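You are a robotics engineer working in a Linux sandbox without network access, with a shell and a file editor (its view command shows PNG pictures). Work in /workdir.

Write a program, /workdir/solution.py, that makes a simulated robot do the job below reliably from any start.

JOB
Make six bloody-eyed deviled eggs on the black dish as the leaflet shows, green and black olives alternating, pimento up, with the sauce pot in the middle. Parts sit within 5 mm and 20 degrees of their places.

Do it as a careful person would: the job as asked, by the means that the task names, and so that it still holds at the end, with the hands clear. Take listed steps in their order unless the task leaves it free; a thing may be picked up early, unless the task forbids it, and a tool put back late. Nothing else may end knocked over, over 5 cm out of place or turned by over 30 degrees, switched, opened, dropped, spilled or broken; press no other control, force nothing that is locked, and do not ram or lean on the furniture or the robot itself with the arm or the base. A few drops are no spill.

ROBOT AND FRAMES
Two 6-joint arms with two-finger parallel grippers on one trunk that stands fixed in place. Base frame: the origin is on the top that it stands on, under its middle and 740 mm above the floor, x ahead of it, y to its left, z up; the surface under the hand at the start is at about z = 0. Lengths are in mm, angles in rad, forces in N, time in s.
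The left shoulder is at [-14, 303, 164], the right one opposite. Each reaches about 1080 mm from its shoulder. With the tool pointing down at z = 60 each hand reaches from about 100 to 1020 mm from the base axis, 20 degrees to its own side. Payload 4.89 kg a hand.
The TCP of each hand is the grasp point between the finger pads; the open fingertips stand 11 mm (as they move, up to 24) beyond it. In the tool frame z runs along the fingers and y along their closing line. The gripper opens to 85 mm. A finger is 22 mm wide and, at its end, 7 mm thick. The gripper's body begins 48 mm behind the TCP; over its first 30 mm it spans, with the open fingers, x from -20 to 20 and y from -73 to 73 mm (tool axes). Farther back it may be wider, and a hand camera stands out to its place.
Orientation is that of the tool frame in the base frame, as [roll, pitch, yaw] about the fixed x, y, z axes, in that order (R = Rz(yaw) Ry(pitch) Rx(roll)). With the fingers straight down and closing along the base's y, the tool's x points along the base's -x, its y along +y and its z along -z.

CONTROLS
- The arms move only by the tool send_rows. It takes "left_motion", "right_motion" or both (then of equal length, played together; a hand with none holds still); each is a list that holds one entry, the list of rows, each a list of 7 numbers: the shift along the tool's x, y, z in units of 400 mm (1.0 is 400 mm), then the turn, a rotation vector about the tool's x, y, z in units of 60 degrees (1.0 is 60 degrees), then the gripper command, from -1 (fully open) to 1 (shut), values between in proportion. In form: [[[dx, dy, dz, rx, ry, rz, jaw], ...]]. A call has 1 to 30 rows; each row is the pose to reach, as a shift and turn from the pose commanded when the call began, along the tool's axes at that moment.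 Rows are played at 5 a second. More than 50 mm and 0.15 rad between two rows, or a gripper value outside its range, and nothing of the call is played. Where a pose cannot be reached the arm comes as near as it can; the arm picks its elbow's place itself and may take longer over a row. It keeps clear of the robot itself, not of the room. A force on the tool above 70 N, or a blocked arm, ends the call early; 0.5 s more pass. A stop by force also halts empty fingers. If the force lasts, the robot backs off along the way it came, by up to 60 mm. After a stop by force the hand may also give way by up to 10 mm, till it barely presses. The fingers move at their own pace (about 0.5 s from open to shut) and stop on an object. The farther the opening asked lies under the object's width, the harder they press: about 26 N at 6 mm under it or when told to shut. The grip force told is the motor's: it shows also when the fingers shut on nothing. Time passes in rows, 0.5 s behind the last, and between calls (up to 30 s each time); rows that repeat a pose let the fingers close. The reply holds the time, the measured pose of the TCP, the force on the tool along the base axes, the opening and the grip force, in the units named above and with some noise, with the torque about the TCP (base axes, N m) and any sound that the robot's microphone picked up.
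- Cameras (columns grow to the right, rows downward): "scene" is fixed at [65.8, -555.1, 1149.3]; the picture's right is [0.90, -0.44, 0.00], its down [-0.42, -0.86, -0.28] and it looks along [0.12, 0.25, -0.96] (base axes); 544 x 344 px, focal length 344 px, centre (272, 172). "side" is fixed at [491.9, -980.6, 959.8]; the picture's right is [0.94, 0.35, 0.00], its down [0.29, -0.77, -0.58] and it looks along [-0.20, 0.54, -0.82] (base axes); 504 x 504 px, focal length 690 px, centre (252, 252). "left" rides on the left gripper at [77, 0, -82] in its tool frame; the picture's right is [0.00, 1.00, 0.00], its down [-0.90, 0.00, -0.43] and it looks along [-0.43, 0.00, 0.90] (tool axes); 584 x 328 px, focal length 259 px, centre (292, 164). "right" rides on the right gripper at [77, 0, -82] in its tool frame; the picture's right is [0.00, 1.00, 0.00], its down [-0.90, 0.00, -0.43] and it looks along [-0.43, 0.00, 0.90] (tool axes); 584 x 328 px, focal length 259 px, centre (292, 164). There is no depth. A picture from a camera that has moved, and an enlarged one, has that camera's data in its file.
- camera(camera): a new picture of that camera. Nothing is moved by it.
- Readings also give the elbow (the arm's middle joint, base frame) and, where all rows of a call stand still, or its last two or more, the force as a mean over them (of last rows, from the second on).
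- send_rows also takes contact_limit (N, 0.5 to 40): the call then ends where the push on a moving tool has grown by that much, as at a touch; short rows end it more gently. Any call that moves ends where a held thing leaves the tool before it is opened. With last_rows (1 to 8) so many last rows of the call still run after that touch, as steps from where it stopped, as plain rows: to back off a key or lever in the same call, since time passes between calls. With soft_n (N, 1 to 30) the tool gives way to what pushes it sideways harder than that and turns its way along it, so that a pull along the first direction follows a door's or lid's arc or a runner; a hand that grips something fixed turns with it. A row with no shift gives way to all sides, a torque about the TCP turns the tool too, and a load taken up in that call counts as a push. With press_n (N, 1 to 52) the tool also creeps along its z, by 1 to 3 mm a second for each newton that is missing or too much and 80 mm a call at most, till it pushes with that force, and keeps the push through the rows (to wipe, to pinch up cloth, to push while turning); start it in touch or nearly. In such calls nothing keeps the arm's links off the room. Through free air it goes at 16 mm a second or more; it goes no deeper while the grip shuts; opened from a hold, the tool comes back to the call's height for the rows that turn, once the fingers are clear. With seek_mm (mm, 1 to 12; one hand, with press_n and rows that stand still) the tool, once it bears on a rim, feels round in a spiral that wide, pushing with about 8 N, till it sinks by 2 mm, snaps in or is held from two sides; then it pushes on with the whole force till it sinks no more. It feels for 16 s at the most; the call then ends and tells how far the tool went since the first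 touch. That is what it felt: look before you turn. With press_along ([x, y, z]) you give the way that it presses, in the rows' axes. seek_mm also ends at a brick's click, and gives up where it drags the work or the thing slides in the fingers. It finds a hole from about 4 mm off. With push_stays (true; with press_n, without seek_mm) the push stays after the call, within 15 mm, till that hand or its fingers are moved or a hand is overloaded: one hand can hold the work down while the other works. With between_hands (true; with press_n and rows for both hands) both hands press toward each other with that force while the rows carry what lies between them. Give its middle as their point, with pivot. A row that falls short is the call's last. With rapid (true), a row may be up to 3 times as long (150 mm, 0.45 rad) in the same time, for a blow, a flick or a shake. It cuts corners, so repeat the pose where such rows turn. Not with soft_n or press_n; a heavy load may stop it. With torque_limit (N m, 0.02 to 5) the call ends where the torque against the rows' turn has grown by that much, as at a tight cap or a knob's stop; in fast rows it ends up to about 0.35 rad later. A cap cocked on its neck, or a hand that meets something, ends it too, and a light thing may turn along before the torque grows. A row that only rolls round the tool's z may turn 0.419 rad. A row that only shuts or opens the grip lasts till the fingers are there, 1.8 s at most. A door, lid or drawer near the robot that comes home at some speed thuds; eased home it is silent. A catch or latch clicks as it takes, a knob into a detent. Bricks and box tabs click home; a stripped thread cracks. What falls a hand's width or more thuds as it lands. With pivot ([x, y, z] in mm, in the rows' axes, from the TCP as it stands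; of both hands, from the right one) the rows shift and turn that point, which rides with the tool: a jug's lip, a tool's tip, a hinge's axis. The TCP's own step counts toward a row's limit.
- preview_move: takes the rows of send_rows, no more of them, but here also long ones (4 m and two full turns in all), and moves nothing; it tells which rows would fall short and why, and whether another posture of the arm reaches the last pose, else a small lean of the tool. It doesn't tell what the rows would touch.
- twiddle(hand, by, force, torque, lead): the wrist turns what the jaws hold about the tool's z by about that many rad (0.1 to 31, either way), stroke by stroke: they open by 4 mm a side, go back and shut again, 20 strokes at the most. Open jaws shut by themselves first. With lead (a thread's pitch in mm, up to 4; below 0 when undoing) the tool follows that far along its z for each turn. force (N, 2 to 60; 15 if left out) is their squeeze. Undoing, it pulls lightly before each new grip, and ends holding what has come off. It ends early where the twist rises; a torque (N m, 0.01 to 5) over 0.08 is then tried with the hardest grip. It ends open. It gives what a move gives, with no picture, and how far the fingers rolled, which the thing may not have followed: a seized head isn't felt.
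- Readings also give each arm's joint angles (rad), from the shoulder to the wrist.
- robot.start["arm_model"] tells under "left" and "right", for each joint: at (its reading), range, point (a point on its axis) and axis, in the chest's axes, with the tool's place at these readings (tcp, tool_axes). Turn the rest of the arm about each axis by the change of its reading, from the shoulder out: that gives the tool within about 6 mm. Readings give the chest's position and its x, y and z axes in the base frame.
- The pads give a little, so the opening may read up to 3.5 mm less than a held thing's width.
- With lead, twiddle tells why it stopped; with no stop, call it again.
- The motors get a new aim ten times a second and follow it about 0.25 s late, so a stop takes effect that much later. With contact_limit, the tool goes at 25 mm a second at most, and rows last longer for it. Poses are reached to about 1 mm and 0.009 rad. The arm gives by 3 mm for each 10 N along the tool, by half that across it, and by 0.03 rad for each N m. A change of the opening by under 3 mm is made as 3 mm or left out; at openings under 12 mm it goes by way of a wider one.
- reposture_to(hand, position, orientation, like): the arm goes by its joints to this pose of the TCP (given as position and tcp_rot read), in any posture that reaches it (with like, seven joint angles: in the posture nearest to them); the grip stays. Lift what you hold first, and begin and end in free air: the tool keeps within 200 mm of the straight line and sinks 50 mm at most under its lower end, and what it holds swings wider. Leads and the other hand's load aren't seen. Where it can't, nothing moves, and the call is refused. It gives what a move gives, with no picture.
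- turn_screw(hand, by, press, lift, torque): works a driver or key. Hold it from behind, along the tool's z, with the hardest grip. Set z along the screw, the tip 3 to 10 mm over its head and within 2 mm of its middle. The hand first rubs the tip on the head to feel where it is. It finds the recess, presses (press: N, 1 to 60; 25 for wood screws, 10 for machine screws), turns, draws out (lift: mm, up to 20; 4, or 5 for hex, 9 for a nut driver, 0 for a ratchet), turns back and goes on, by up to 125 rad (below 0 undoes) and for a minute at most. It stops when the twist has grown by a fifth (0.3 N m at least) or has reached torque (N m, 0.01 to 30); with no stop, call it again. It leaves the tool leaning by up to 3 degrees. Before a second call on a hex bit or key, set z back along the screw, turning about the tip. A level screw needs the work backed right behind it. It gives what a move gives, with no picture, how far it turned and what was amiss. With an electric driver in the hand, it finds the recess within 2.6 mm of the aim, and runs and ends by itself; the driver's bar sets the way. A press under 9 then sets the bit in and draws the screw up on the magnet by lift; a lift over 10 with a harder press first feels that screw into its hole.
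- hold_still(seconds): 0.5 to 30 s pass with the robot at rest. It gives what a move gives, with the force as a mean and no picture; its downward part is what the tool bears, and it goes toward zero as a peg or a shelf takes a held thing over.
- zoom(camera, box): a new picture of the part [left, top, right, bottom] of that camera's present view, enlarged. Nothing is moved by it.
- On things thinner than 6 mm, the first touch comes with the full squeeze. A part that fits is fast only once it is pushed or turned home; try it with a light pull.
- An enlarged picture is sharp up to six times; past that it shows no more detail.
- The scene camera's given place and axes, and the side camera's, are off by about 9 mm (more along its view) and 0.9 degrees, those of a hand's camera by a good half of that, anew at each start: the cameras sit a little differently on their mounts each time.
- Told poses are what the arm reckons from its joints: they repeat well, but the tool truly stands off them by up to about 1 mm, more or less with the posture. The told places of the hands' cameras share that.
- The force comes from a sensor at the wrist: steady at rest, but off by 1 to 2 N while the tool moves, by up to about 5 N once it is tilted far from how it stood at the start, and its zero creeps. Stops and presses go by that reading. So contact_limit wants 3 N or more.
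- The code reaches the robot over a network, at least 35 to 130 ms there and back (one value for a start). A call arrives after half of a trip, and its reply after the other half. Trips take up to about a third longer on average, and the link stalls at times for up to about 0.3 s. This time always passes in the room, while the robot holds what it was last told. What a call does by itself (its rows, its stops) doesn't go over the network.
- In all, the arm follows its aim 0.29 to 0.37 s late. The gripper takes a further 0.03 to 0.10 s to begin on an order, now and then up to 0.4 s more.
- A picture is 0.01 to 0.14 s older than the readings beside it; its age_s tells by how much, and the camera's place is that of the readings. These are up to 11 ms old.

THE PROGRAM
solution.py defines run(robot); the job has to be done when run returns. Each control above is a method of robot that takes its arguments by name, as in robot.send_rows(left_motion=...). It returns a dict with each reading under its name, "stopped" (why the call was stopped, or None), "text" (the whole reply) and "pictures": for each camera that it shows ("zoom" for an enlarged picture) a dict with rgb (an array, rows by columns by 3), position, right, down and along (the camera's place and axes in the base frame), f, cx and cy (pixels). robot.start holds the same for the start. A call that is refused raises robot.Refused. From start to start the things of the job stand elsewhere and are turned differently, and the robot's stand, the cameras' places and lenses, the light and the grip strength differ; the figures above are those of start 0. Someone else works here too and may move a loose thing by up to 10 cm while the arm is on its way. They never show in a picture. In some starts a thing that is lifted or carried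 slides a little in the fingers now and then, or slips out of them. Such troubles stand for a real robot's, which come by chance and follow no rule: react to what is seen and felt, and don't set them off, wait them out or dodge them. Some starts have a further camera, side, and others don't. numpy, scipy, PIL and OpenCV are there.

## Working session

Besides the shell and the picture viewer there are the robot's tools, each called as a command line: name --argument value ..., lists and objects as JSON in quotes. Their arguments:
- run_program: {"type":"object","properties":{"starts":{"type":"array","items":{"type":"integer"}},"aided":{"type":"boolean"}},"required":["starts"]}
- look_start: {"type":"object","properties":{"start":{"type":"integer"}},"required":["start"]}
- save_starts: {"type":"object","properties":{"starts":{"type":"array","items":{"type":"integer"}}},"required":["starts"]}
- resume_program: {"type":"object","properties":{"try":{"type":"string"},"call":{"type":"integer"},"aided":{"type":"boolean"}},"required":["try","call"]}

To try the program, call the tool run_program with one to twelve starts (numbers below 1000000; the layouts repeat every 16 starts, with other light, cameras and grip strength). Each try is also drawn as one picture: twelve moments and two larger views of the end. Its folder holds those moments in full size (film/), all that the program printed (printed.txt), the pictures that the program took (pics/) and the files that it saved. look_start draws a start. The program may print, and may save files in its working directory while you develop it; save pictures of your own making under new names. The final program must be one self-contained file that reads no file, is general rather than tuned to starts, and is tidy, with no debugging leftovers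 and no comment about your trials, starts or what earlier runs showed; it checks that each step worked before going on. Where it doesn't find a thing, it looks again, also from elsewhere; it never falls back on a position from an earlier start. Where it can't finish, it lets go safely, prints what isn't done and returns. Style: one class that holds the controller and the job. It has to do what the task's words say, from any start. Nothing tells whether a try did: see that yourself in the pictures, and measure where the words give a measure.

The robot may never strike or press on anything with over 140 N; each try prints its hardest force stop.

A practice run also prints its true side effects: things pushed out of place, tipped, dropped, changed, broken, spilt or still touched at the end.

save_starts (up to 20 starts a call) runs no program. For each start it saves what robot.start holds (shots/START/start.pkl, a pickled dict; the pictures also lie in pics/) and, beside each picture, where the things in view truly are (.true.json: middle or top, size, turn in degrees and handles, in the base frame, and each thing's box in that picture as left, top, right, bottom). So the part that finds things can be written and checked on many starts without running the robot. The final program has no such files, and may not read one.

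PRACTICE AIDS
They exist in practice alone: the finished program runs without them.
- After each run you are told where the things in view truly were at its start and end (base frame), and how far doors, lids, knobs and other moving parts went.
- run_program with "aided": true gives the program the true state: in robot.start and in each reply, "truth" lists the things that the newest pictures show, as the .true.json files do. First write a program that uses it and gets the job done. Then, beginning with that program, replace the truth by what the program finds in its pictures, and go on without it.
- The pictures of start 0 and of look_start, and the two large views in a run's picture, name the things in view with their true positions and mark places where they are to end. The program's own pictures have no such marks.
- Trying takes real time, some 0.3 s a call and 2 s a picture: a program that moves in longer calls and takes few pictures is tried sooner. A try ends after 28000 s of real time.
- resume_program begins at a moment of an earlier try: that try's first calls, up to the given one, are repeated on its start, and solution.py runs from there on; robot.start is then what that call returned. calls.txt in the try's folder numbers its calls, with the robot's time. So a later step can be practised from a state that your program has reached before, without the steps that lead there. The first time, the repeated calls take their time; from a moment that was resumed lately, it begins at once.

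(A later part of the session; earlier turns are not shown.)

```bash
cd /workdir && cat src/b_vision.py
```

```text
# ---------------------------------------------------------------------------- pictures

LOG_SCALE = 8192

# The channels in which things show, from the logarithms of red / green, of green / blue and of light.
CHANNELS = {
    "red": lambda red, yellow, light: red,
    "yellow": lambda red, yellow, light: yellow,
    "light": lambda red, yellow, light: light,
    "bright": lambda red, yellow, light: np.exp(light / 2) / 5,
    "ruddy": lambda red, yellow, light: np.expm1(red) * np.exp(light + (yellow - red) / 3) / 100,
    "pink": lambda red, yellow, light: np.clip(red, -0.05, 0.6),
    "crimson": lambda red, yellow, light: np.clip(red - 0.6 * yellow, -0.1, 0.5),
    "amber": lambda red, yellow, light: np.clip(
        yellow + np.minimum(red, 0.1) - 2 * np.maximum(red - 0.25, 0), 0.2, 1),
    "dark": lambda red, yellow, light: 2 * np.clip(red, -0.2, 0) - light,
}


def make_view(picture, tool, hidden):
    """A hand camera's picture. hidden: convex bodies in the tool frame that block the sight."""
    told = pose(picture["position"], np.c_[picture["right"], picture["down"], picture["along"]])
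    smooth = cv2.GaussianBlur(np.asarray(picture["rgb"], np.float32), (0, 0), 0.6)
    return SimpleNamespace(
        logs=(LOG_SCALE * np.log(smooth + 10)).astype(np.uint16), told=told, camera=told, tool=tool,
        hidden=hidden, free=None, f=picture["f"], size=smooth.shape[1::-1],
        centre=np.array([picture["cx"], picture["cy"]]) - 0.5)


def mount_view(view, mount):
    """Corrects the camera's place by its mounting error and marks the pixels that see the room."""
    view.camera = view.told @ mount
    view.free = np.full(view.size[::-1], 255, np.uint8)
    for body in view.hidden:
        outline = np.round(project(view, carry(view.tool, body))).astype(np.int32)
        cv2.fillConvexPoly(view.free, cv2.convexHull(outline), 0)
    return view


def lens(view):
    return np.array([[view.f, 0, view.centre[0]], [0, view.f, view.centre[1]], [0, 0, 1]])


def project(view, points):
    local = carry(inverse(view.camera), points)
    return local[..., :2] / np.maximum(local[..., 2:], 1) * view.f + view.centre


def sample(image, pixels, border=cv2.BORDER_REPLICATE):
    flat = np.clip(pixels, -9999, 9999).astype(np.float32).reshape(len(pixels), -1, 2)
    values = cv2.remap(image, flat, None, cv2.INTER_LINEAR, borderMode=border)
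    return values.reshape(pixels.shape[:-1] + image.shape[2:])


def in_channel(logs, channel):
    red, green, blue = np.moveaxis(logs.astype(np.float32) / LOG_SCALE, -1, 0)
    return CHANNELS[channel](red - green, green - blue, (red + green + blue) / 3)


def tone(view, channel, points):
    """A channel's values where the picture shows points."""
    return in_channel(sample(view.logs, project(view, points)), channel)


def visible(view, points):
    return sample(view.free, project(view, points), cv2.BORDER_CONSTANT) == 255


# An outline is an edge of a thing: its points, its outward normals, the colour channel that shows
# it, the sign of the step outwards (0: either), and the slopes of the line of sight towards the
# normal between which it can be seen. Without normals it is the silhouette of a convex body, and its
# limit is the height down to which it stands free when upright.
Outline = namedtuple("Outline", "points normals channel sign limits")


def ring(a, b, z, channel, sign=0, slopes=(-9, 9), count=48):
    angles = np.linspace(0, 2 * np.pi, count, endpoint=False)
    cos, sin = np.cos(angles), np.sin(angles)
    return Outline(np.c_[a * cos, b * sin, np.full(count, z)],
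                   unit(np.c_[b * cos, a * sin, np.zeros(count)]), channel, sign, slopes)


def moved(outlines, frame):
    return [line._replace(points=carry(frame, line.points), normals=line.normals @ frame[:3, :3].T)
            for line in outlines]


LEAST_STEP = {"light": 0.05, "bright": 0.05, "red": 0.08, "yellow": 0.1, "ruddy": 0.1}


def silhouette(view, body, frame):
    """Evenly spaced points round a convex body as a view shows it, and the edge's way at each."""
    pixels = project(view, carry(frame, body)).astype(np.float32)
    loop = cv2.convexHull(pixels, clockwise=True, returnPoints=False).ravel()
    loop = np.r_[loop, loop[0]]
    run = np.r_[0, np.cumsum(np.linalg.norm(np.diff(pixels[loop], axis=0), axis=1))]
    points = np.column_stack([np.interp(np.arange(64) * run[-1] / 64, run, axis) for axis in body[loop].T])
    return points, unit(np.roll(points, -1, axis=0) - np.roll(points, 1, axis=0) + 1e-9)


def facing(view, line, frame):
    """The points of an outline that a view has on an edge, and the edge's way at each of them."""
    if line.normals is not None:
        points, along = line.points, np.cross(UP, line.normals)
        back = carry(inverse(frame), view.camera[:3, 3]) - points
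        slope = np.sum(back * line.normals, axis=1) / np.maximum(back[:, 2], 1e-6)
        seen = unit(back)[:, 2] > (0.5 if has_fallen(frame) else 0.15)
        seen &= (slope > line.limits[0]) & (slope < line.limits[1])
    else:
        points, along = silhouette(view, line.points, frame)
        seen = has_fallen(frame) | (points[:, 2] > line.limits)
    seen &= visible(view, carry(frame, points))
    return points[seen], along[seen] @ frame[:3, :3].T


def trace(view, line, frame, reach):
    """Seeks the picture's edge near each point of an outline that is in sight.

    Gives for each point: itself, the way across the edge, how far that way the edge lies, whether
    there is one, and the size of a pixel there.
    """
    own, along = facing(view, line, frame)
    if not len(own):
        return np.zeros((0, 9))
    points = carry(frame, own)
    back = view.camera[:3, 3] - points
    across = unit(np.cross(along, back))
    pixel = max(np.mean(-back @ view.camera[:3, 2]) / view.f, 0.15)
    reach = max(reach, 1.5 * pixel)
    steps = np.arange(-int(reach / pixel) - 4, int(reach / pixel) + 5) * pixel
    comb = (points[:, None, None] + steps[:, None, None] * across[:, None, None]
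            + np.array([-1.5, 0, 1.5])[:, None] * pixel * along[:, None, None])
    profile = tone(view, line.channel, comb).mean(axis=2)
    step = 3.5 * ndimage.gaussian_filter1d(profile, 1.1, axis=1, order=1, mode="nearest")
    step = line.sign * step if line.sign else np.abs(step)
    before, here, after = step[:, 2:-4], step[:, 3:-3], step[:, 4:-2]
    peak = (here >= before) & (here > after) & (here > LEAST_STEP[line.channel])
    merit = peak * np.sqrt(np.abs(here)) * np.exp(-(steps[3:-3] / reach) ** 2)
    best = np.arange(len(merit)), merit.argmax(axis=1)
    bend = np.maximum(2 * here[best] - before[best] - after[best], 1e-6)
    offset = steps[3:-3][best[1]] + pixel * np.clip((after - before)[best] / (2 * bend), -1, 1)
    return np.c_[own, across, offset, peak[best], np.full(len(offset), pixel)]


def agreement(edges):
    """The share of traced points whose edge lies where the outline says."""
    if len(edges) < 12:
        return 0.0
    return np.mean((edges[:, 7] > 0) & (np.abs(edges[:, 6]) < 0.35 + 0.6 * edges[:, 8]))


def trace_all(views, outlines, frame, reach):
    edges = [trace(view, line, frame, reach) for view in views for line in outlines]
    return np.vstack(edges or [np.zeros((0, 9))])


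def fit(views, outlines, start, slack, reaches=(4, 3, 2, 1.2, 1)):
    """Moves a thing from start till its outlines lie on the pictures' edges.

    slack: how far it may plausibly be off along and about its own axes.
    Gives the pose and the agreement there, which is nil if the fit has run away or nothing can lie so.
    """
    frame, stiffness = start, np.diag(1 / np.square(slack))
    for reach in reaches:
        edges = trace_all(views, outlines, frame, reach)
        edges = edges[edges[:, 7] > 0]
        points, across = edges[:, :3], edges[:, 3:6]
        goal = np.sum(carry(frame, points) * across, axis=1) + edges[:, 6]
        for tolerance in (reach, 0.6 * reach, 0.35 * reach, 0.25 * reach):
            error = goal - np.sum(carry(frame, points) * across, axis=1)
            local = across @ frame[:3, :3]
            slopes = np.c_[local, np.cross(points, local)]
            weights = 2 / (1 + (error / np.maximum(tolerance, edges[:, 8])) ** 2) ** 2
            strain = untwist(inverse(frame) @ start)
            frame = frame @ twist(np.linalg.solve(
                slopes.T * weights @ slopes + stiffness,
                slopes.T @ (weights * error) + stiffness @ strain))
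    if 1.7 < slant(frame) < 3.1 or np.linalg.norm((frame - start)[:3, 3]) > 6 + 2 * slack[0]:
        return start, 0.0
    return frame, agreement(trace_all(views, outlines, frame, 1.5))


def best_fit(views, outlines, starts, slack, enough, best=(None, -1)):
    """The best of the fits from several starts; it ends early at one that agrees well enough."""
    for start in starts:
        if best[1] > enough:
            break
        best = max(best, fit(views, outlines, start, slack, (6, 4, 3, 2, 1.2, 1)), key=lambda found: found[1])
    return best


# A pattern is a thing's colour seen from above: the channel, the half axes of ovals on which it is
# high and of those on which it is low, the least contrast between them, and the cell of the search.
Pattern = namedtuple("Pattern", "channel high low least cell")


@functools.lru_cache(maxsize=None)
def oval(a, b, count=32):
    return ring(a, b, 0, None, count=count).points


def contrast(view, pattern, frame):
    """How well a pattern shows at a pose; None where most of it is out of sight."""
    levels = []
    for size in pattern.high + pattern.low:
        points = carry(frame, oval(*size))
        seen = visible(view, points)
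        if seen.mean() < 0.55:
            return None
        values = tone(view, pattern.channel, points[seen])
        levels.append(np.percentile(values, 30 if size in pattern.high else 70))
    return min(levels[:len(pattern.high)]) - max(levels[len(pattern.high):])


def plan_view(view, channel, corner, shape, cell):
    """A channel laid out on a level grid that begins at corner, and which of its cells are seen."""
    grid = np.c_[(0, cell, 0), (cell, 0, 0), corner - view.camera[:3, 3]]
    warp = functools.partial(cv2.warpPerspective, M=lens(view) @ view.camera[:3, :3].T @ grid,
                             dsize=shape[::-1], flags=cv2.INTER_LINEAR | cv2.WARP_INVERSE_MAP)
    return warp(in_channel(view.logs, channel)), warp(view.free) == 255


def spot(view, pattern, z, middle, radius):
    """The places within radius of middle where one picture shows a pattern: [(contrast, pose)]."""
    half = int(max(max(pattern.low)) / pattern.cell) + 2
    margin = radius + half * pattern.cell
    under = view.camera[:2, 3] + 0.5 * view.camera[:2, 2] * view.camera[2, 3]
    low = np.maximum(np.subtract(middle, margin), under - 1.4 * view.camera[2, 3])
    high = np.minimum(np.add(middle, margin), under + 1.4 * view.camera[2, 3])
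    if np.any(high - low < 2 * half * pattern.cell):
        return []
    shape = tuple(((high - low) / pattern.cell).astype(int).tolist())
    image, seen = plan_view(view, pattern.channel, np.r_[low, z], shape, pattern.cell)
    if not seen.any():
        return []
    image[~seen] = np.median(image[seen])

    def response(yaw):
        kernel = np.zeros((2 * half + 1, 2 * half + 1), np.float32)
        for sizes, sign in ((pattern.high, 1), (pattern.low, -1)):
            for size in sizes:
                cells = np.round(carry(turn(z=yaw), oval(*size, 96))[:, :2] / pattern.cell)
                np.add.at(kernel, tuple(cells.astype(int).T + half), sign / 96 / len(sizes))
        return cv2.filter2D(image, -1, kernel, borderType=cv2.BORDER_REPLICATE)

    is_round = all(a == b for a, b in pattern.high)
    yaws = np.arange(1 if is_round else 8) * np.pi / 8
    scores = np.array([response(yaw) for yaw in yaws])
    score = cv2.GaussianBlur(scores.max(axis=0), (0, 0), 0.8)
    peaks = score == cv2.dilate(score, np.ones((half, half), np.uint8))
    found = []
    for i, j in zip(*np.nonzero(peaks & (score > pattern.least))):
        frame = shift(*(low + pattern.cell * np.array([i, j])), z) @ turn(z=yaws[scores[:, i, j].argmax()])
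        if np.linalg.norm(frame[:2, 3] - middle) < radius:
            found.append((contrast(view, pattern, frame) or 0, frame))
    return [(value, frame) for value, frame in found if value > pattern.least]


def sight(views, pattern, z, middle, radius):
    """The things that show a pattern in two or more pictures, best first: [(weight, pose)].

    Their height comes from where the lines of sight meet.
    """
    spots = [(value, k, frame) for k, view in enumerate(views)
             for value, frame in spot(view, pattern, z, middle, radius)]
    spots.sort(key=lambda entry: -entry[0])
    things = []
    while spots:
        first = spots[0][2]
        near = [gap(frame, first) < 10 + 2 * pattern.cell for _, _, frame in spots]
        group = {k: (value, frame) for (value, k, frame), close in zip(spots[::-1], near[::-1]) if close}
        spots = [entry for entry, close in zip(spots, near) if not close]
        if len(group) < 2:
            continue
        normal, goal = 1e-3 * np.outer(UP, UP), 1e-3 * z * UP
        for k, (_, frame) in group.items():
            ray = unit(frame[:3, 3] - views[k].camera[:3, 3])
            normal = normal + np.eye(3) - np.outer(ray, ray)
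            goal = goal + frame[:3, 3] - ray * (ray @ frame[:3, 3])
        things.append((sum(value for value, _ in group.values()),
                       pose(np.linalg.solve(normal, goal), first[:3, :3])))
    return sorted(things, key=lambda thing: -thing[0])


def singly(pairs):
    return [view for pair in pairs for view in pair]


def stereo_points(first, second):
    """The points that two pictures agree on; the second is taken to the right of the first."""
    baseline = second.camera[:3, 3] - first.camera[:3, 3]
    right = unit(baseline)
    down = unit(np.cross(first.camera[:3, 2], right))
    common = pose(first.camera[:3, 3], np.c_[right, down, np.cross(right, down)])
    size, most = first.size, 112
    images, free, slopes = [], [], []
    for view in (first, second):
        warp = lens(first) @ common[:3, :3].T @ view.camera[:3, :3] @ np.linalg.inv(lens(view))
        image = cv2.convertScaleAbs(np.exp(view.logs.astype(np.float32) / LOG_SCALE) - 10)
        image = cv2.warpPerspective(image, warp, size, borderMode=cv2.BORDER_REPLICATE)
        images.append(cv2.copyMakeBorder(image, 0, 0, most, 0, cv2.BORDER_CONSTANT))
        free.append(cv2.warpPerspective(cv2.erode(view.free, np.ones((9, 9))), warp, size))
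        grey = np.log(cv2.cvtColor(image, cv2.COLOR_RGB2GRAY).astype(np.float32) + 20)
        slopes.append(cv2.Sobel(grey, -1, 1, 0) / 8)
    matcher = cv2.StereoSGBM_create(0, most, 5, P1=600, P2=4000, disp12MaxDiff=1, uniquenessRatio=12,
                                    speckleWindowSize=60, speckleRange=1, mode=cv2.STEREO_SGBM_MODE_HH4)
    disparity = matcher.compute(*images)[:, most:] / 16
    rows, columns = np.indices(disparity.shape)
    partner = np.dstack([columns - disparity, rows])
    here, there = slopes[0], sample(slopes[1], partner)
    both, own, other = (cv2.blur(product, (7, 7)) for product in (here * there, here ** 2, there ** 2))
    good = (disparity > 8) & (np.abs(here) > 0.02) & (both > 0.8 * np.sqrt(np.abs(own * other)))
    good &= (free[0] == 255) & (sample(free[1], partner) == 255) & (partner[..., 0] > 4)
    rays = np.c_[columns[good], rows[good], np.ones(good.sum())] @ np.linalg.inv(lens(first)).T
    return carry(common, rays * (first.f * np.linalg.norm(baseline) / disparity[good])[:, None])


def standing_points(pair):
    """The points of a stereo pair that surely lie above the table and the flat things on it."""
    points = stereo_points(*pair)
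    first, second = (view.camera[:3, 3] for view in pair)
    blur = np.sum((points - first) ** 2, axis=1) / (pair[0].f * np.linalg.norm(second - first))
    points = points[(points[:, 2] > 13 + 0.5 * blur) & (points[:, 2] < 400)]
    return points[cKDTree(points).query_ball_point(points, 6, return_length=True) >= 4]


def columns(clouds):
    """Points that fill the room under what two of the clouds, or a wide patch of one, show."""
    trees = [cKDTree(cloud) for cloud in clouds]
    kept = [np.zeros((0, 3))]
    for cloud in filter(len, clouds):
        witnesses = sum(np.isfinite(tree.query(cloud, distance_upper_bound=8)[0]) for tree in trees)
        cells = tuple(((cloud - cloud.min(axis=0)) // 12).astype(int).T)
        filled = np.zeros(np.max(cells, axis=1) + 1, bool)
        filled[cells] = True
        patches = ndimage.label(filled, np.ones((3, 3, 3)))[0]
        wide = np.bincount(patches.ravel())[patches[cells]] > 40
        kept.append(cloud[(witnesses > 1) | wide & (cloud[:, 2] > 45)])
    tops = {}
    for x, y, z in sorted(np.vstack(kept).tolist(), key=lambda point: point[2]):
        cell = 5 if z < 60 else 10
        tops[round(x / cell) * cell, round(y / cell) * cell] = z
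    return np.reshape([(x, y, z) for (x, y), top in tops.items()
                       for z in np.arange(top, 0, -12 - top / 20)], (-1, 3))


def solve_mount(sightings, places):
    """The camera's mounting error that lets the lines of sight to each thing meet.

    sightings: (view, the thing's number, its pixel). Gives the mount and the typical miss in mm.
    """
    def misses(unknown):
        mount, points = twist(unknown[:6]), unknown[6:].reshape(-1, 3)
        result = []
        for view, number, pixel in sightings:
            local = carry(inverse(view.told @ mount), points[number])
            result.append(local[:2] - local[2] * (pixel - view.centre) / view.f)
        return np.concatenate(result)

    start = np.r_[np.zeros(6), np.ravel(places)]
    spread = np.r_[5, 5, 5, 0.01, 0.01, 0.01, np.full(len(start) - 6, 20)]
    best = least_squares(lambda unknown: np.r_[misses(unknown) / 0.25, (unknown - start) / spread],
                         start, x_scale=spread, loss="cauchy", f_scale=2, max_nfev=40).x
    return twist(best[:6]), np.median(np.abs(misses(best)))
```

```bash
cd /workdir && cat src/c_things.py
```

```text
# ---------------------------------------------------------------------------- the things

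def solid(profile, stretch=1.0):
    """Points on a body whose profile is given as pairs of radius and depth below its top."""
    return np.vstack([oval(stretch * r, r) - depth * UP for r, depth in profile])


EGG_BODY = solid([(6, 0), (15, 0), (21, 0), (20, 8), (12.6, 20)], 55 / 42)
YOLK_BODY = solid([(6, 0.1), (12.6, 0.2), (14.1, 3.5), (14.2, 8), (12, 14.5), (10.3, 18), (6.8, 21.5)])
OLIVE_BODY = solid([(4, 0), (8.5, 0.1), (8.75, 3), (8.4, 7), (7.3, 11), (5.4, 13.7)])
POT_BODY = solid([(7, 0), (16, 0), (22.8, 0), (21, 12), (19.1, 24), (17.2, 36)])
EGG_RIM = [ring(24.6, 18.25, 0, "red", 1), ring(27, 20.5, 0, "red", -1, (-9, 0.1))]

# size: length, width and height. patterns: how it shows upright, then how it shows otherwise.
# least: the agreement that tells it from chance.
# rise: how far its top stands over that of what it sits in. The pads bear on it at contact below its
# top, their lowest corner reaches depth below it, and they shut by squeeze more than its width.
Kind = namedtuple("Kind", "name size body outlines patterns least rise contact depth squeeze")

EGG = Kind("egg half", (55, 42, 20), EGG_BODY,
           EGG_RIM + [ring(14.05, 14.05, 0, "light"), ring(8.45, 8.45, -8.5, "light", 0, (-9, 0.4), 24)],
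           [Pattern("pink", [(25.8, 19.4)], [(19.5, 15), (32, 26)], 0.02, 2),
            Pattern("pink", [(25, 15)], [(5, 5), (34, 30)], 0.08, 2.5),
            Pattern("pink", [(21.5, 18.5)], [(5, 5), (34, 30)], 0.08, 2.5)],
           least=0.38, rise=13, contact=2, depth=10, squeeze=2.6)
YOLK = Kind("yolk", (29, 29, 22), YOLK_BODY,
            [ring(13, 13, 0, "light", count=24), ring(10.35, 10.35, 0, "light"),
             ring(8.1, 8.1, -4.5, "light", 0, (-9, 0.2)), Outline(YOLK_BODY, None, "yellow", -1, 1)],
            [Pattern("amber", [(4, 4), (10.5, 10.5)], [(20, 20)], 0.15, 2),
             Pattern("amber", [(3, 3), (8, 8)], [(20, 20)], 0.12, 2)],
            least=0.38, rise=14, contact=4, depth=12, squeeze=2.4)
OLIVE = Kind("olive", (18, 18, 14), OLIVE_BODY,
             [ring(4.12, 4.12, 0, "ruddy", -1), Outline(OLIVE_BODY, None, "bright", 0, -8)],
             [Pattern("pink", [(1.5, 1.5)], [(7, 7), (11, 11)], 0.1, 1.2),
              Pattern("dark", [(2, 2), (5, 5)], [(13, 13)], 0.15, 1.5),
              Pattern("yellow", [(2, 2), (5, 5)], [(13, 13)], 0.15, 1.5)],
             least=0.68, rise=9, contact=2, depth=7.5, squeeze=1.8)
POT = Kind("sauce pot", (46, 46, 36), POT_BODY,
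           [ring(23, 23, 0, "light", -1), ring(19.9, 19.9, 0, "light", 1),
            ring(19.6, 19.6, -6.2, "red", -1, (-9, -0.05)), Outline(POT_BODY, None, "light", 0, 1)],
           [Pattern("crimson", [(6, 6), (14, 14)], [(27, 27)], 0.12, 2.5),
            Pattern("light", [(5, 5), (13, 13)], [(33, 33)], 0.06, 2.5)],
           least=0.38, rise=29, contact=2, depth=18, squeeze=6)
KINDS = (EGG, YOLK, OLIVE, POT)

DISH_RADIUS, DISH_TOP = 110, 15
DISH_PATTERN = Pattern("dark", [(103, 103)], [(117, 117)], 0.05, 3)
DISH_RIM = [ring(108.6, 108.6, 0, "light", 0, (-9, 0), 96), ring(109, 109, -12, "light", 0, (0.1, 9), 96)]
DISH_MIDDLE = [ring(21.4, 21.4, 0, "light")]
WELL = [ring(25.2, 19.3, 0, "light", count=32), ring(16.5, 12.6, -7, "light", 0, (-9, 0.7), 24)]
WELLS = [turn(z=k * np.pi / 3) @ shift(68) for k in range(6)]


def middle_of(kind, frame):
    return carry(frame, -kind.size[2] / 2 * UP)


def nearest(views, point, count):
    """The pictures that show a point largest."""
    showing = [view for view in views if visible(view, [point])[0]]
    return sorted(showing, key=lambda view: np.linalg.norm(view.camera[:3, 3] - point) / view.f)[:count]


def measure(views, kind, guess, enough):
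    """The pose of a part near guess and the agreement there; it is level unless clearly not.

    Ever less likely ways to lie are tried till one agrees well enough.
    """
    spin, half = 0.5 if kind is EGG else 0.01, shift(z=kind.size[2] / 2)
    flat, free = (6, 6, 6, 1e-3, 1e-3, spin), (6, 6, 6, 0.3, 0.3, spin)
    middle = pose(middle_of(kind, guess)) @ turn(z=heading(guess))
    attempt = functools.partial(best_fit, views, kind.outlines)
    starts = [pose(step) @ middle @ half for step in np.vstack([np.zeros(3), oval(3, 3, 6)])]
    level = attempt(starts, flat, enough)
    askew = attempt([guess, level[0]], free, enough)
    if level[1] <= enough:
        tips = np.vstack([oval(tip, tip, 8) for tip in ((0.4, 0.75) if kind is EGG else (0.4, 0.85, 1.33))])
        askew = attempt([middle @ turn(*tip) @ half for tip in tips], free, enough, askew)
        askew = attempt([askew[0] @ turn(*tip / 2) for tip in tips[:8:2]], free, enough, askew)
        over = attempt([middle @ turn(y=np.pi) @ half], flat, enough)
        askew = over if over[1] > askew[1] + 0.15 else askew
    level = attempt([levelled(askew[0])], flat, askew[1], level)
    return level if level[1] > askew[1] - 0.07 * (1 + has_fallen(askew[0])) else askew


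def tint(views, frame):
    """How yellow the flesh round an olive's pimento is."""
    flesh = carry(frame, oval(6.5, 6.5))
    return np.median([np.median(tone(view, "yellow", flesh)) for view in views] or [0])
```

```bash
cd /workdir && cat src/d_arm.py
```

```text
# ---------------------------------------------------------------------------- the right arm

SHOULDER = np.array([60.0, -420.0, 164.0])
UPPER_ARM, FOREARM, SIDE_STEP, WRIST, HAND = 425, 392, 134, 100, 242
LINK_RADIUS = 55
WIDE_OPEN = 85
ROW_UNITS = np.array([400, 400, 400, np.pi / 3, np.pi / 3, np.pi / 3])
ROOMY = 25
SELF_MARGINS = np.array([35, 35, 35, 35, 35, 14])

LEFT_PARKING = (400, 520, 420)

# What the robot keeps its distance from, as rows of balls (the middle and the radius of each):
# the camera mast with the upper part of the parked left arm, and the right arm's own base.
TALL = np.vstack([np.linspace((-12, 0, 118, 10), (-255, 0, 905, 24), 40),
                  np.linspace((143, 315, 164, 60), (26, 222, 562, 60), 10)])
ARM_BASE = np.linspace((60, -420, 0, 76), (60, -420, 164, 68), 9)

# Points on the mast's foot and on the plate over it.
MAST_FOOT = np.vstack([oval(r, r, 48) + z * UP for r, z in ((53, 10), (53, 30), (53, 50), (45, 70), (40, 85))]
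                      + [np.mgrid[-110:79:24j, -29:29:9j, 86:110:3j].reshape(3, -1).T])


def wrap(angle):
    return (angle + np.pi) % (2 * np.pi) - np.pi


def radius(frame):
    return np.linalg.norm(frame[:2, 3] - SHOULDER[:2])


def bearing(point):
    return np.arctan2(point[1] - SHOULDER[1], point[0] - SHOULDER[0])


def fingertip(opening):
    """How far the fingers reach beyond the TCP."""
    return 24 - 57.15 * (1 - np.sqrt(1 - ((opening / 2 - 5.2) / 57.15) ** 2))


def hand_boxes(opening):
    """The half of the hand on the tool's +y side, as low and high corners of boxes.

    The pad comes first, the camera last.
    """
    pad, tip = opening / 2, fingertip(opening)
    return np.array([((-11, pad, tip - 38), (11, pad + 7.5, tip)),
                     ((-14, pad + 2, tip - 42), (14, pad + 16, tip - 17)),
                     ((-21, pad - 5, tip - 64), (21, pad + 32, tip - 36)),
                     ((-24, 0, -100), (24, 77, -48)),
                     ((-44, 0, -160), (44, 48, -72)),
                     ((44, 0, -128), (112, 28, -66))])


def corners(boxes):
    """The corners of such boxes and of their mirror images."""
    half = np.where(np.indices((2, 2, 2)).reshape(3, 8).T, boxes[:, 1:], boxes[:, :1])
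    return np.vstack([half, half * (1, -1, 1)])


def distances(tool, boxes, points):
    """How far each point is from each such box or its mirror image."""
    local = carry(inverse(tool), points)[:, None]
    local[..., 1] = np.abs(local[..., 1])
    return np.linalg.norm(np.maximum(np.maximum(boxes[:, 0] - local, local - boxes[:, 1]), 0), axis=2)


def posture(tool):
    """How the arm stands, elbow up, with the TCP at a pose; None where it cannot.

    Gives the turn of its base, the roll of its hand, how much nearer to itself the robot would let
    it come, and points along its outer links.
    """
    wrist = tool[:3, 3] - HAND * tool[:3, 2]
    reach = np.linalg.norm((wrist - SHOULDER)[:2])
    if reach < SIDE_STEP + 40:
        return None
    swing = bearing(wrist) - np.arcsin(SIDE_STEP / reach)
    out, side = turn(z=swing)[:3, :2].T
    axis = unit(np.cross(tool[:3, 2], side))
    knuckle = wrist - WRIST * axis
    ahead, high = (knuckle - SHOULDER) @ out, knuckle[2] - SHOULDER[2]
    cosine = (ahead ** 2 + high ** 2 - UPPER_ARM ** 2 - FOREARM ** 2) / (2 * UPPER_ARM * FOREARM)
    roll = np.arctan2(tool[:3, 0] @ np.cross(axis, tool[:3, 2]), -tool[:3, 0] @ axis)
    if not -0.925 < cosine < 0.95 or max(abs(roll), abs(swing)) > 2.95 or abs(tool[:3, 2] @ side) > 0.9:
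        return None
    bend = np.arccos(cosine)
    lift = np.arctan2(ahead, high) - np.arctan2(FOREARM * np.sin(bend), UPPER_ARM + FOREARM * cosine)
    elbow = SHOULDER + UPPER_ARM * (np.sin(lift) * out + np.cos(lift) * UP)
    upper_arm = np.vstack([SHOULDER + SIDE_STEP / 2 * side, elbow,
                           np.linspace(SHOULDER, elbow, 18) + SIDE_STEP * side])
    body = np.vstack([TALL, ARM_BASE, np.c_[upper_arm, np.full(len(upper_arm), LINK_RADIUS)]])
    from_hand = distances(tool, hand_boxes(WIDE_OPEN), body[:, :3]) - body[:, 3:] - SELF_MARGINS
    links = [(wrist + 70 * tool[:3, 2], wrist - 10 * tool[:3, 2]), (wrist, knuckle),
             (knuckle, knuckle - 145 * side), (knuckle - SIDE_STEP * side, elbow)]
    spine = np.vstack([np.linspace(first, last, 8) for first, last in links])
    from_links = np.linalg.norm(np.vstack([upper_arm, spine])[:, None] - TALL[:, :3], axis=2) - TALL[:, 3]
    spare = min(from_hand.min(), from_links.min() - LINK_RADIUS - SELF_MARGINS[0])
    return SimpleNamespace(swing=swing, roll=roll, spare=spare, spine=spine) if spare > 0 else None


def clearance(tool, boxes, obstacles, wall, working=False):
    """The least distance, up to ROOMY, from hand and arm to the obstacles, the table and the wall.

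    A working hand may come close to whatever lies under its fingertips.
    """
    arm = posture(tool)
    if arm is None:
        return -ROOMY
    hand = carry(tool, corners(boxes)).reshape(-1, 3)
    low, high = hand.min(axis=0), hand.max(axis=0)
    bulk = carry(tool, corners(boxes[3:6]))[..., 2].min()
    room = min(ROOMY, wall - high[0], (ROOMY if working else 1) * low[2], bulk - 11)
    near = obstacles.data[obstacles.query_ball_point((low + high) / 2, np.linalg.norm(high - low) / 2 + ROOMY)]
    floor = low - (ROOMY, ROOMY, 0.5 if working else ROOMY)
    near = near[np.all((near > floor) & (near < high + ROOMY), axis=1)]
    room = distances(tool, boxes, near).min(initial=room)
    apart = obstacles.query(arm.spine, distance_upper_bound=LINK_RADIUS + ROOMY)[0].min()
    return min(room, min(apart, wall - arm.spine[:, 0].max(), arm.spine[:, 2].min()) - LINK_RADIUS)


def sweep(start, goal, step):
    """Poses up to step apart that lead from start to goal, swinging round the shoulder."""
    def polar(tool):
        yaw = np.arctan2(-tool[0, 1], tool[1, 1])
        arm = posture(tool)
        about = arm.swing - arm.roll if arm else bearing(tool[:3, 3]) - 0.6
        lean = untwist(inverse(downward(yaw, 0)) @ tool)[3:]
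        return np.r_[bearing(tool[:3, 3]), radius(tool), tool[2, 3], about + wrap(yaw - about), lean]

    first, last = polar(start), polar(goal)
    change = last - first
    length = np.linalg.norm((change[0] * max(first[1], last[1]), change[1], change[2]))
    angle = abs(change[3]) + np.linalg.norm(change[4:])
    count = int(max(length / step, angle / min(0.14, step / 100))) + 1
    return [shift(*SHOULDER[:2]) @ shift(r * np.cos(a), r * np.sin(a), z) @ downward(yaw, 0) @ turn(*lean)
            for a, r, z, yaw, *lean in np.linspace(first, last, count + 1)[1:]]


def detours(start, goal):
    """The corners of ways from start to goal: straight, then ever higher, also by the open middle."""
    def over(tool, z):
        return shift(z=z - tool[2, 3]) @ tool

    def in_the_open(tool, z):
        angle = bearing(tool[:3, 3])
        return (shift(*SHOULDER[:2]) @ turn(z=min(angle, 0.85)) @ shift(360, 0, z)
                @ turn(z=-angle) @ pose(rotation=tool[:3, :3]))

    yield [start, goal]
    heights = max(start[2, 3], goal[2, 3]) + np.array([0, 30, 80, 160, 280])
    for z in heights:
        yield [start, over(start, z), over(goal, z), goal]
        yield [start, over(start, z), in_the_open(start, z), in_the_open(goal, z), over(goal, z), goal]
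    for z in heights[1:]:
        yield [start, in_the_open(start, z), in_the_open(goal, z), goal]


def grips(kind):
    """The ways to hold a part: the tool in the part's frame, the width and a cost."""
    length, width, _ = kind.size
    result = []
    for angle, lean, less in itertools.product(
            np.arange(0, 360, 15), (0, 9, -9, 18, -18, 26, -26, 33, -33, 40, -40), (0, 3)):
        angle, lean = np.radians(angle), np.radians(lean)
        across = np.hypot(length * np.sin(angle), width * np.cos(angle))
        aside = 5 * np.clip(lean / 0.35, -1, 1)
        margin = (kind.depth - less - kind.contact - (11 - abs(aside)) * np.sin(abs(lean))) / np.cos(lean)
        cost = 2 * abs(lean) + 0.5 * less
        if length > width:
            cost += 0.3 * np.sin(angle) ** 2 + 2.5 * np.sqrt(abs(np.sin(2 * angle)))
        if margin > 2:
            tool = shift(z=-kind.contact) @ downward(angle, lean) @ shift(aside, 0, margin - fingertip(across))
            result.append(SimpleNamespace(tool=tool, width=across, cost=cost,
                                          family=(lean, less, angle if length > width else 0)))
    return result


def needs_righting(part):
    """Whether a part has to be stood up before it can be placed; an egg half rights itself."""
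    return part.kind is not EGG and has_fallen(part.pose)


def fallen_grips(kind, frame):
    """The ways to hold a part that has fallen over; the nearer from its top, the less they cost."""
    x, y, z = carry(frame, -kind.contact * UP)
    z = max(z + kind.contact - 1, carry(frame, kind.body)[:, 2].min() + kind.depth + 1.5)
    as_upright = inverse(frame) @ shift(x, y, z) @ turn(z=np.arctan2(frame[1, 2], frame[0, 2]))
    result = grips(kind)
    for grip in result:
        grip.tool = as_upright @ grip.tool
        grip.cost = 0.5 * grip.cost + 5 * np.arccos(-grip.tool[2, 2])
    return [grip for grip in result if abs(grip.tool[2, 1]) < 0.1]


def righting(part, opening):
    """The tool pose that sets a held part down on the origin, as nearly upright as the hand can."""
    tool = downward(0, np.clip(np.arctan2(part.hold[0, 2], -part.hold[2, 2]), -0.58, 0.75))
    pads = carry(tool, corners(hand_boxes(opening)[:1]))[..., 2].min()
    under = min(carry(tool @ part.hold, part.kind.body)[:, 2].min(), pads - 1)
    return shift(*-middle_of(part.kind, tool @ part.hold)[:2], -under) @ tool
```

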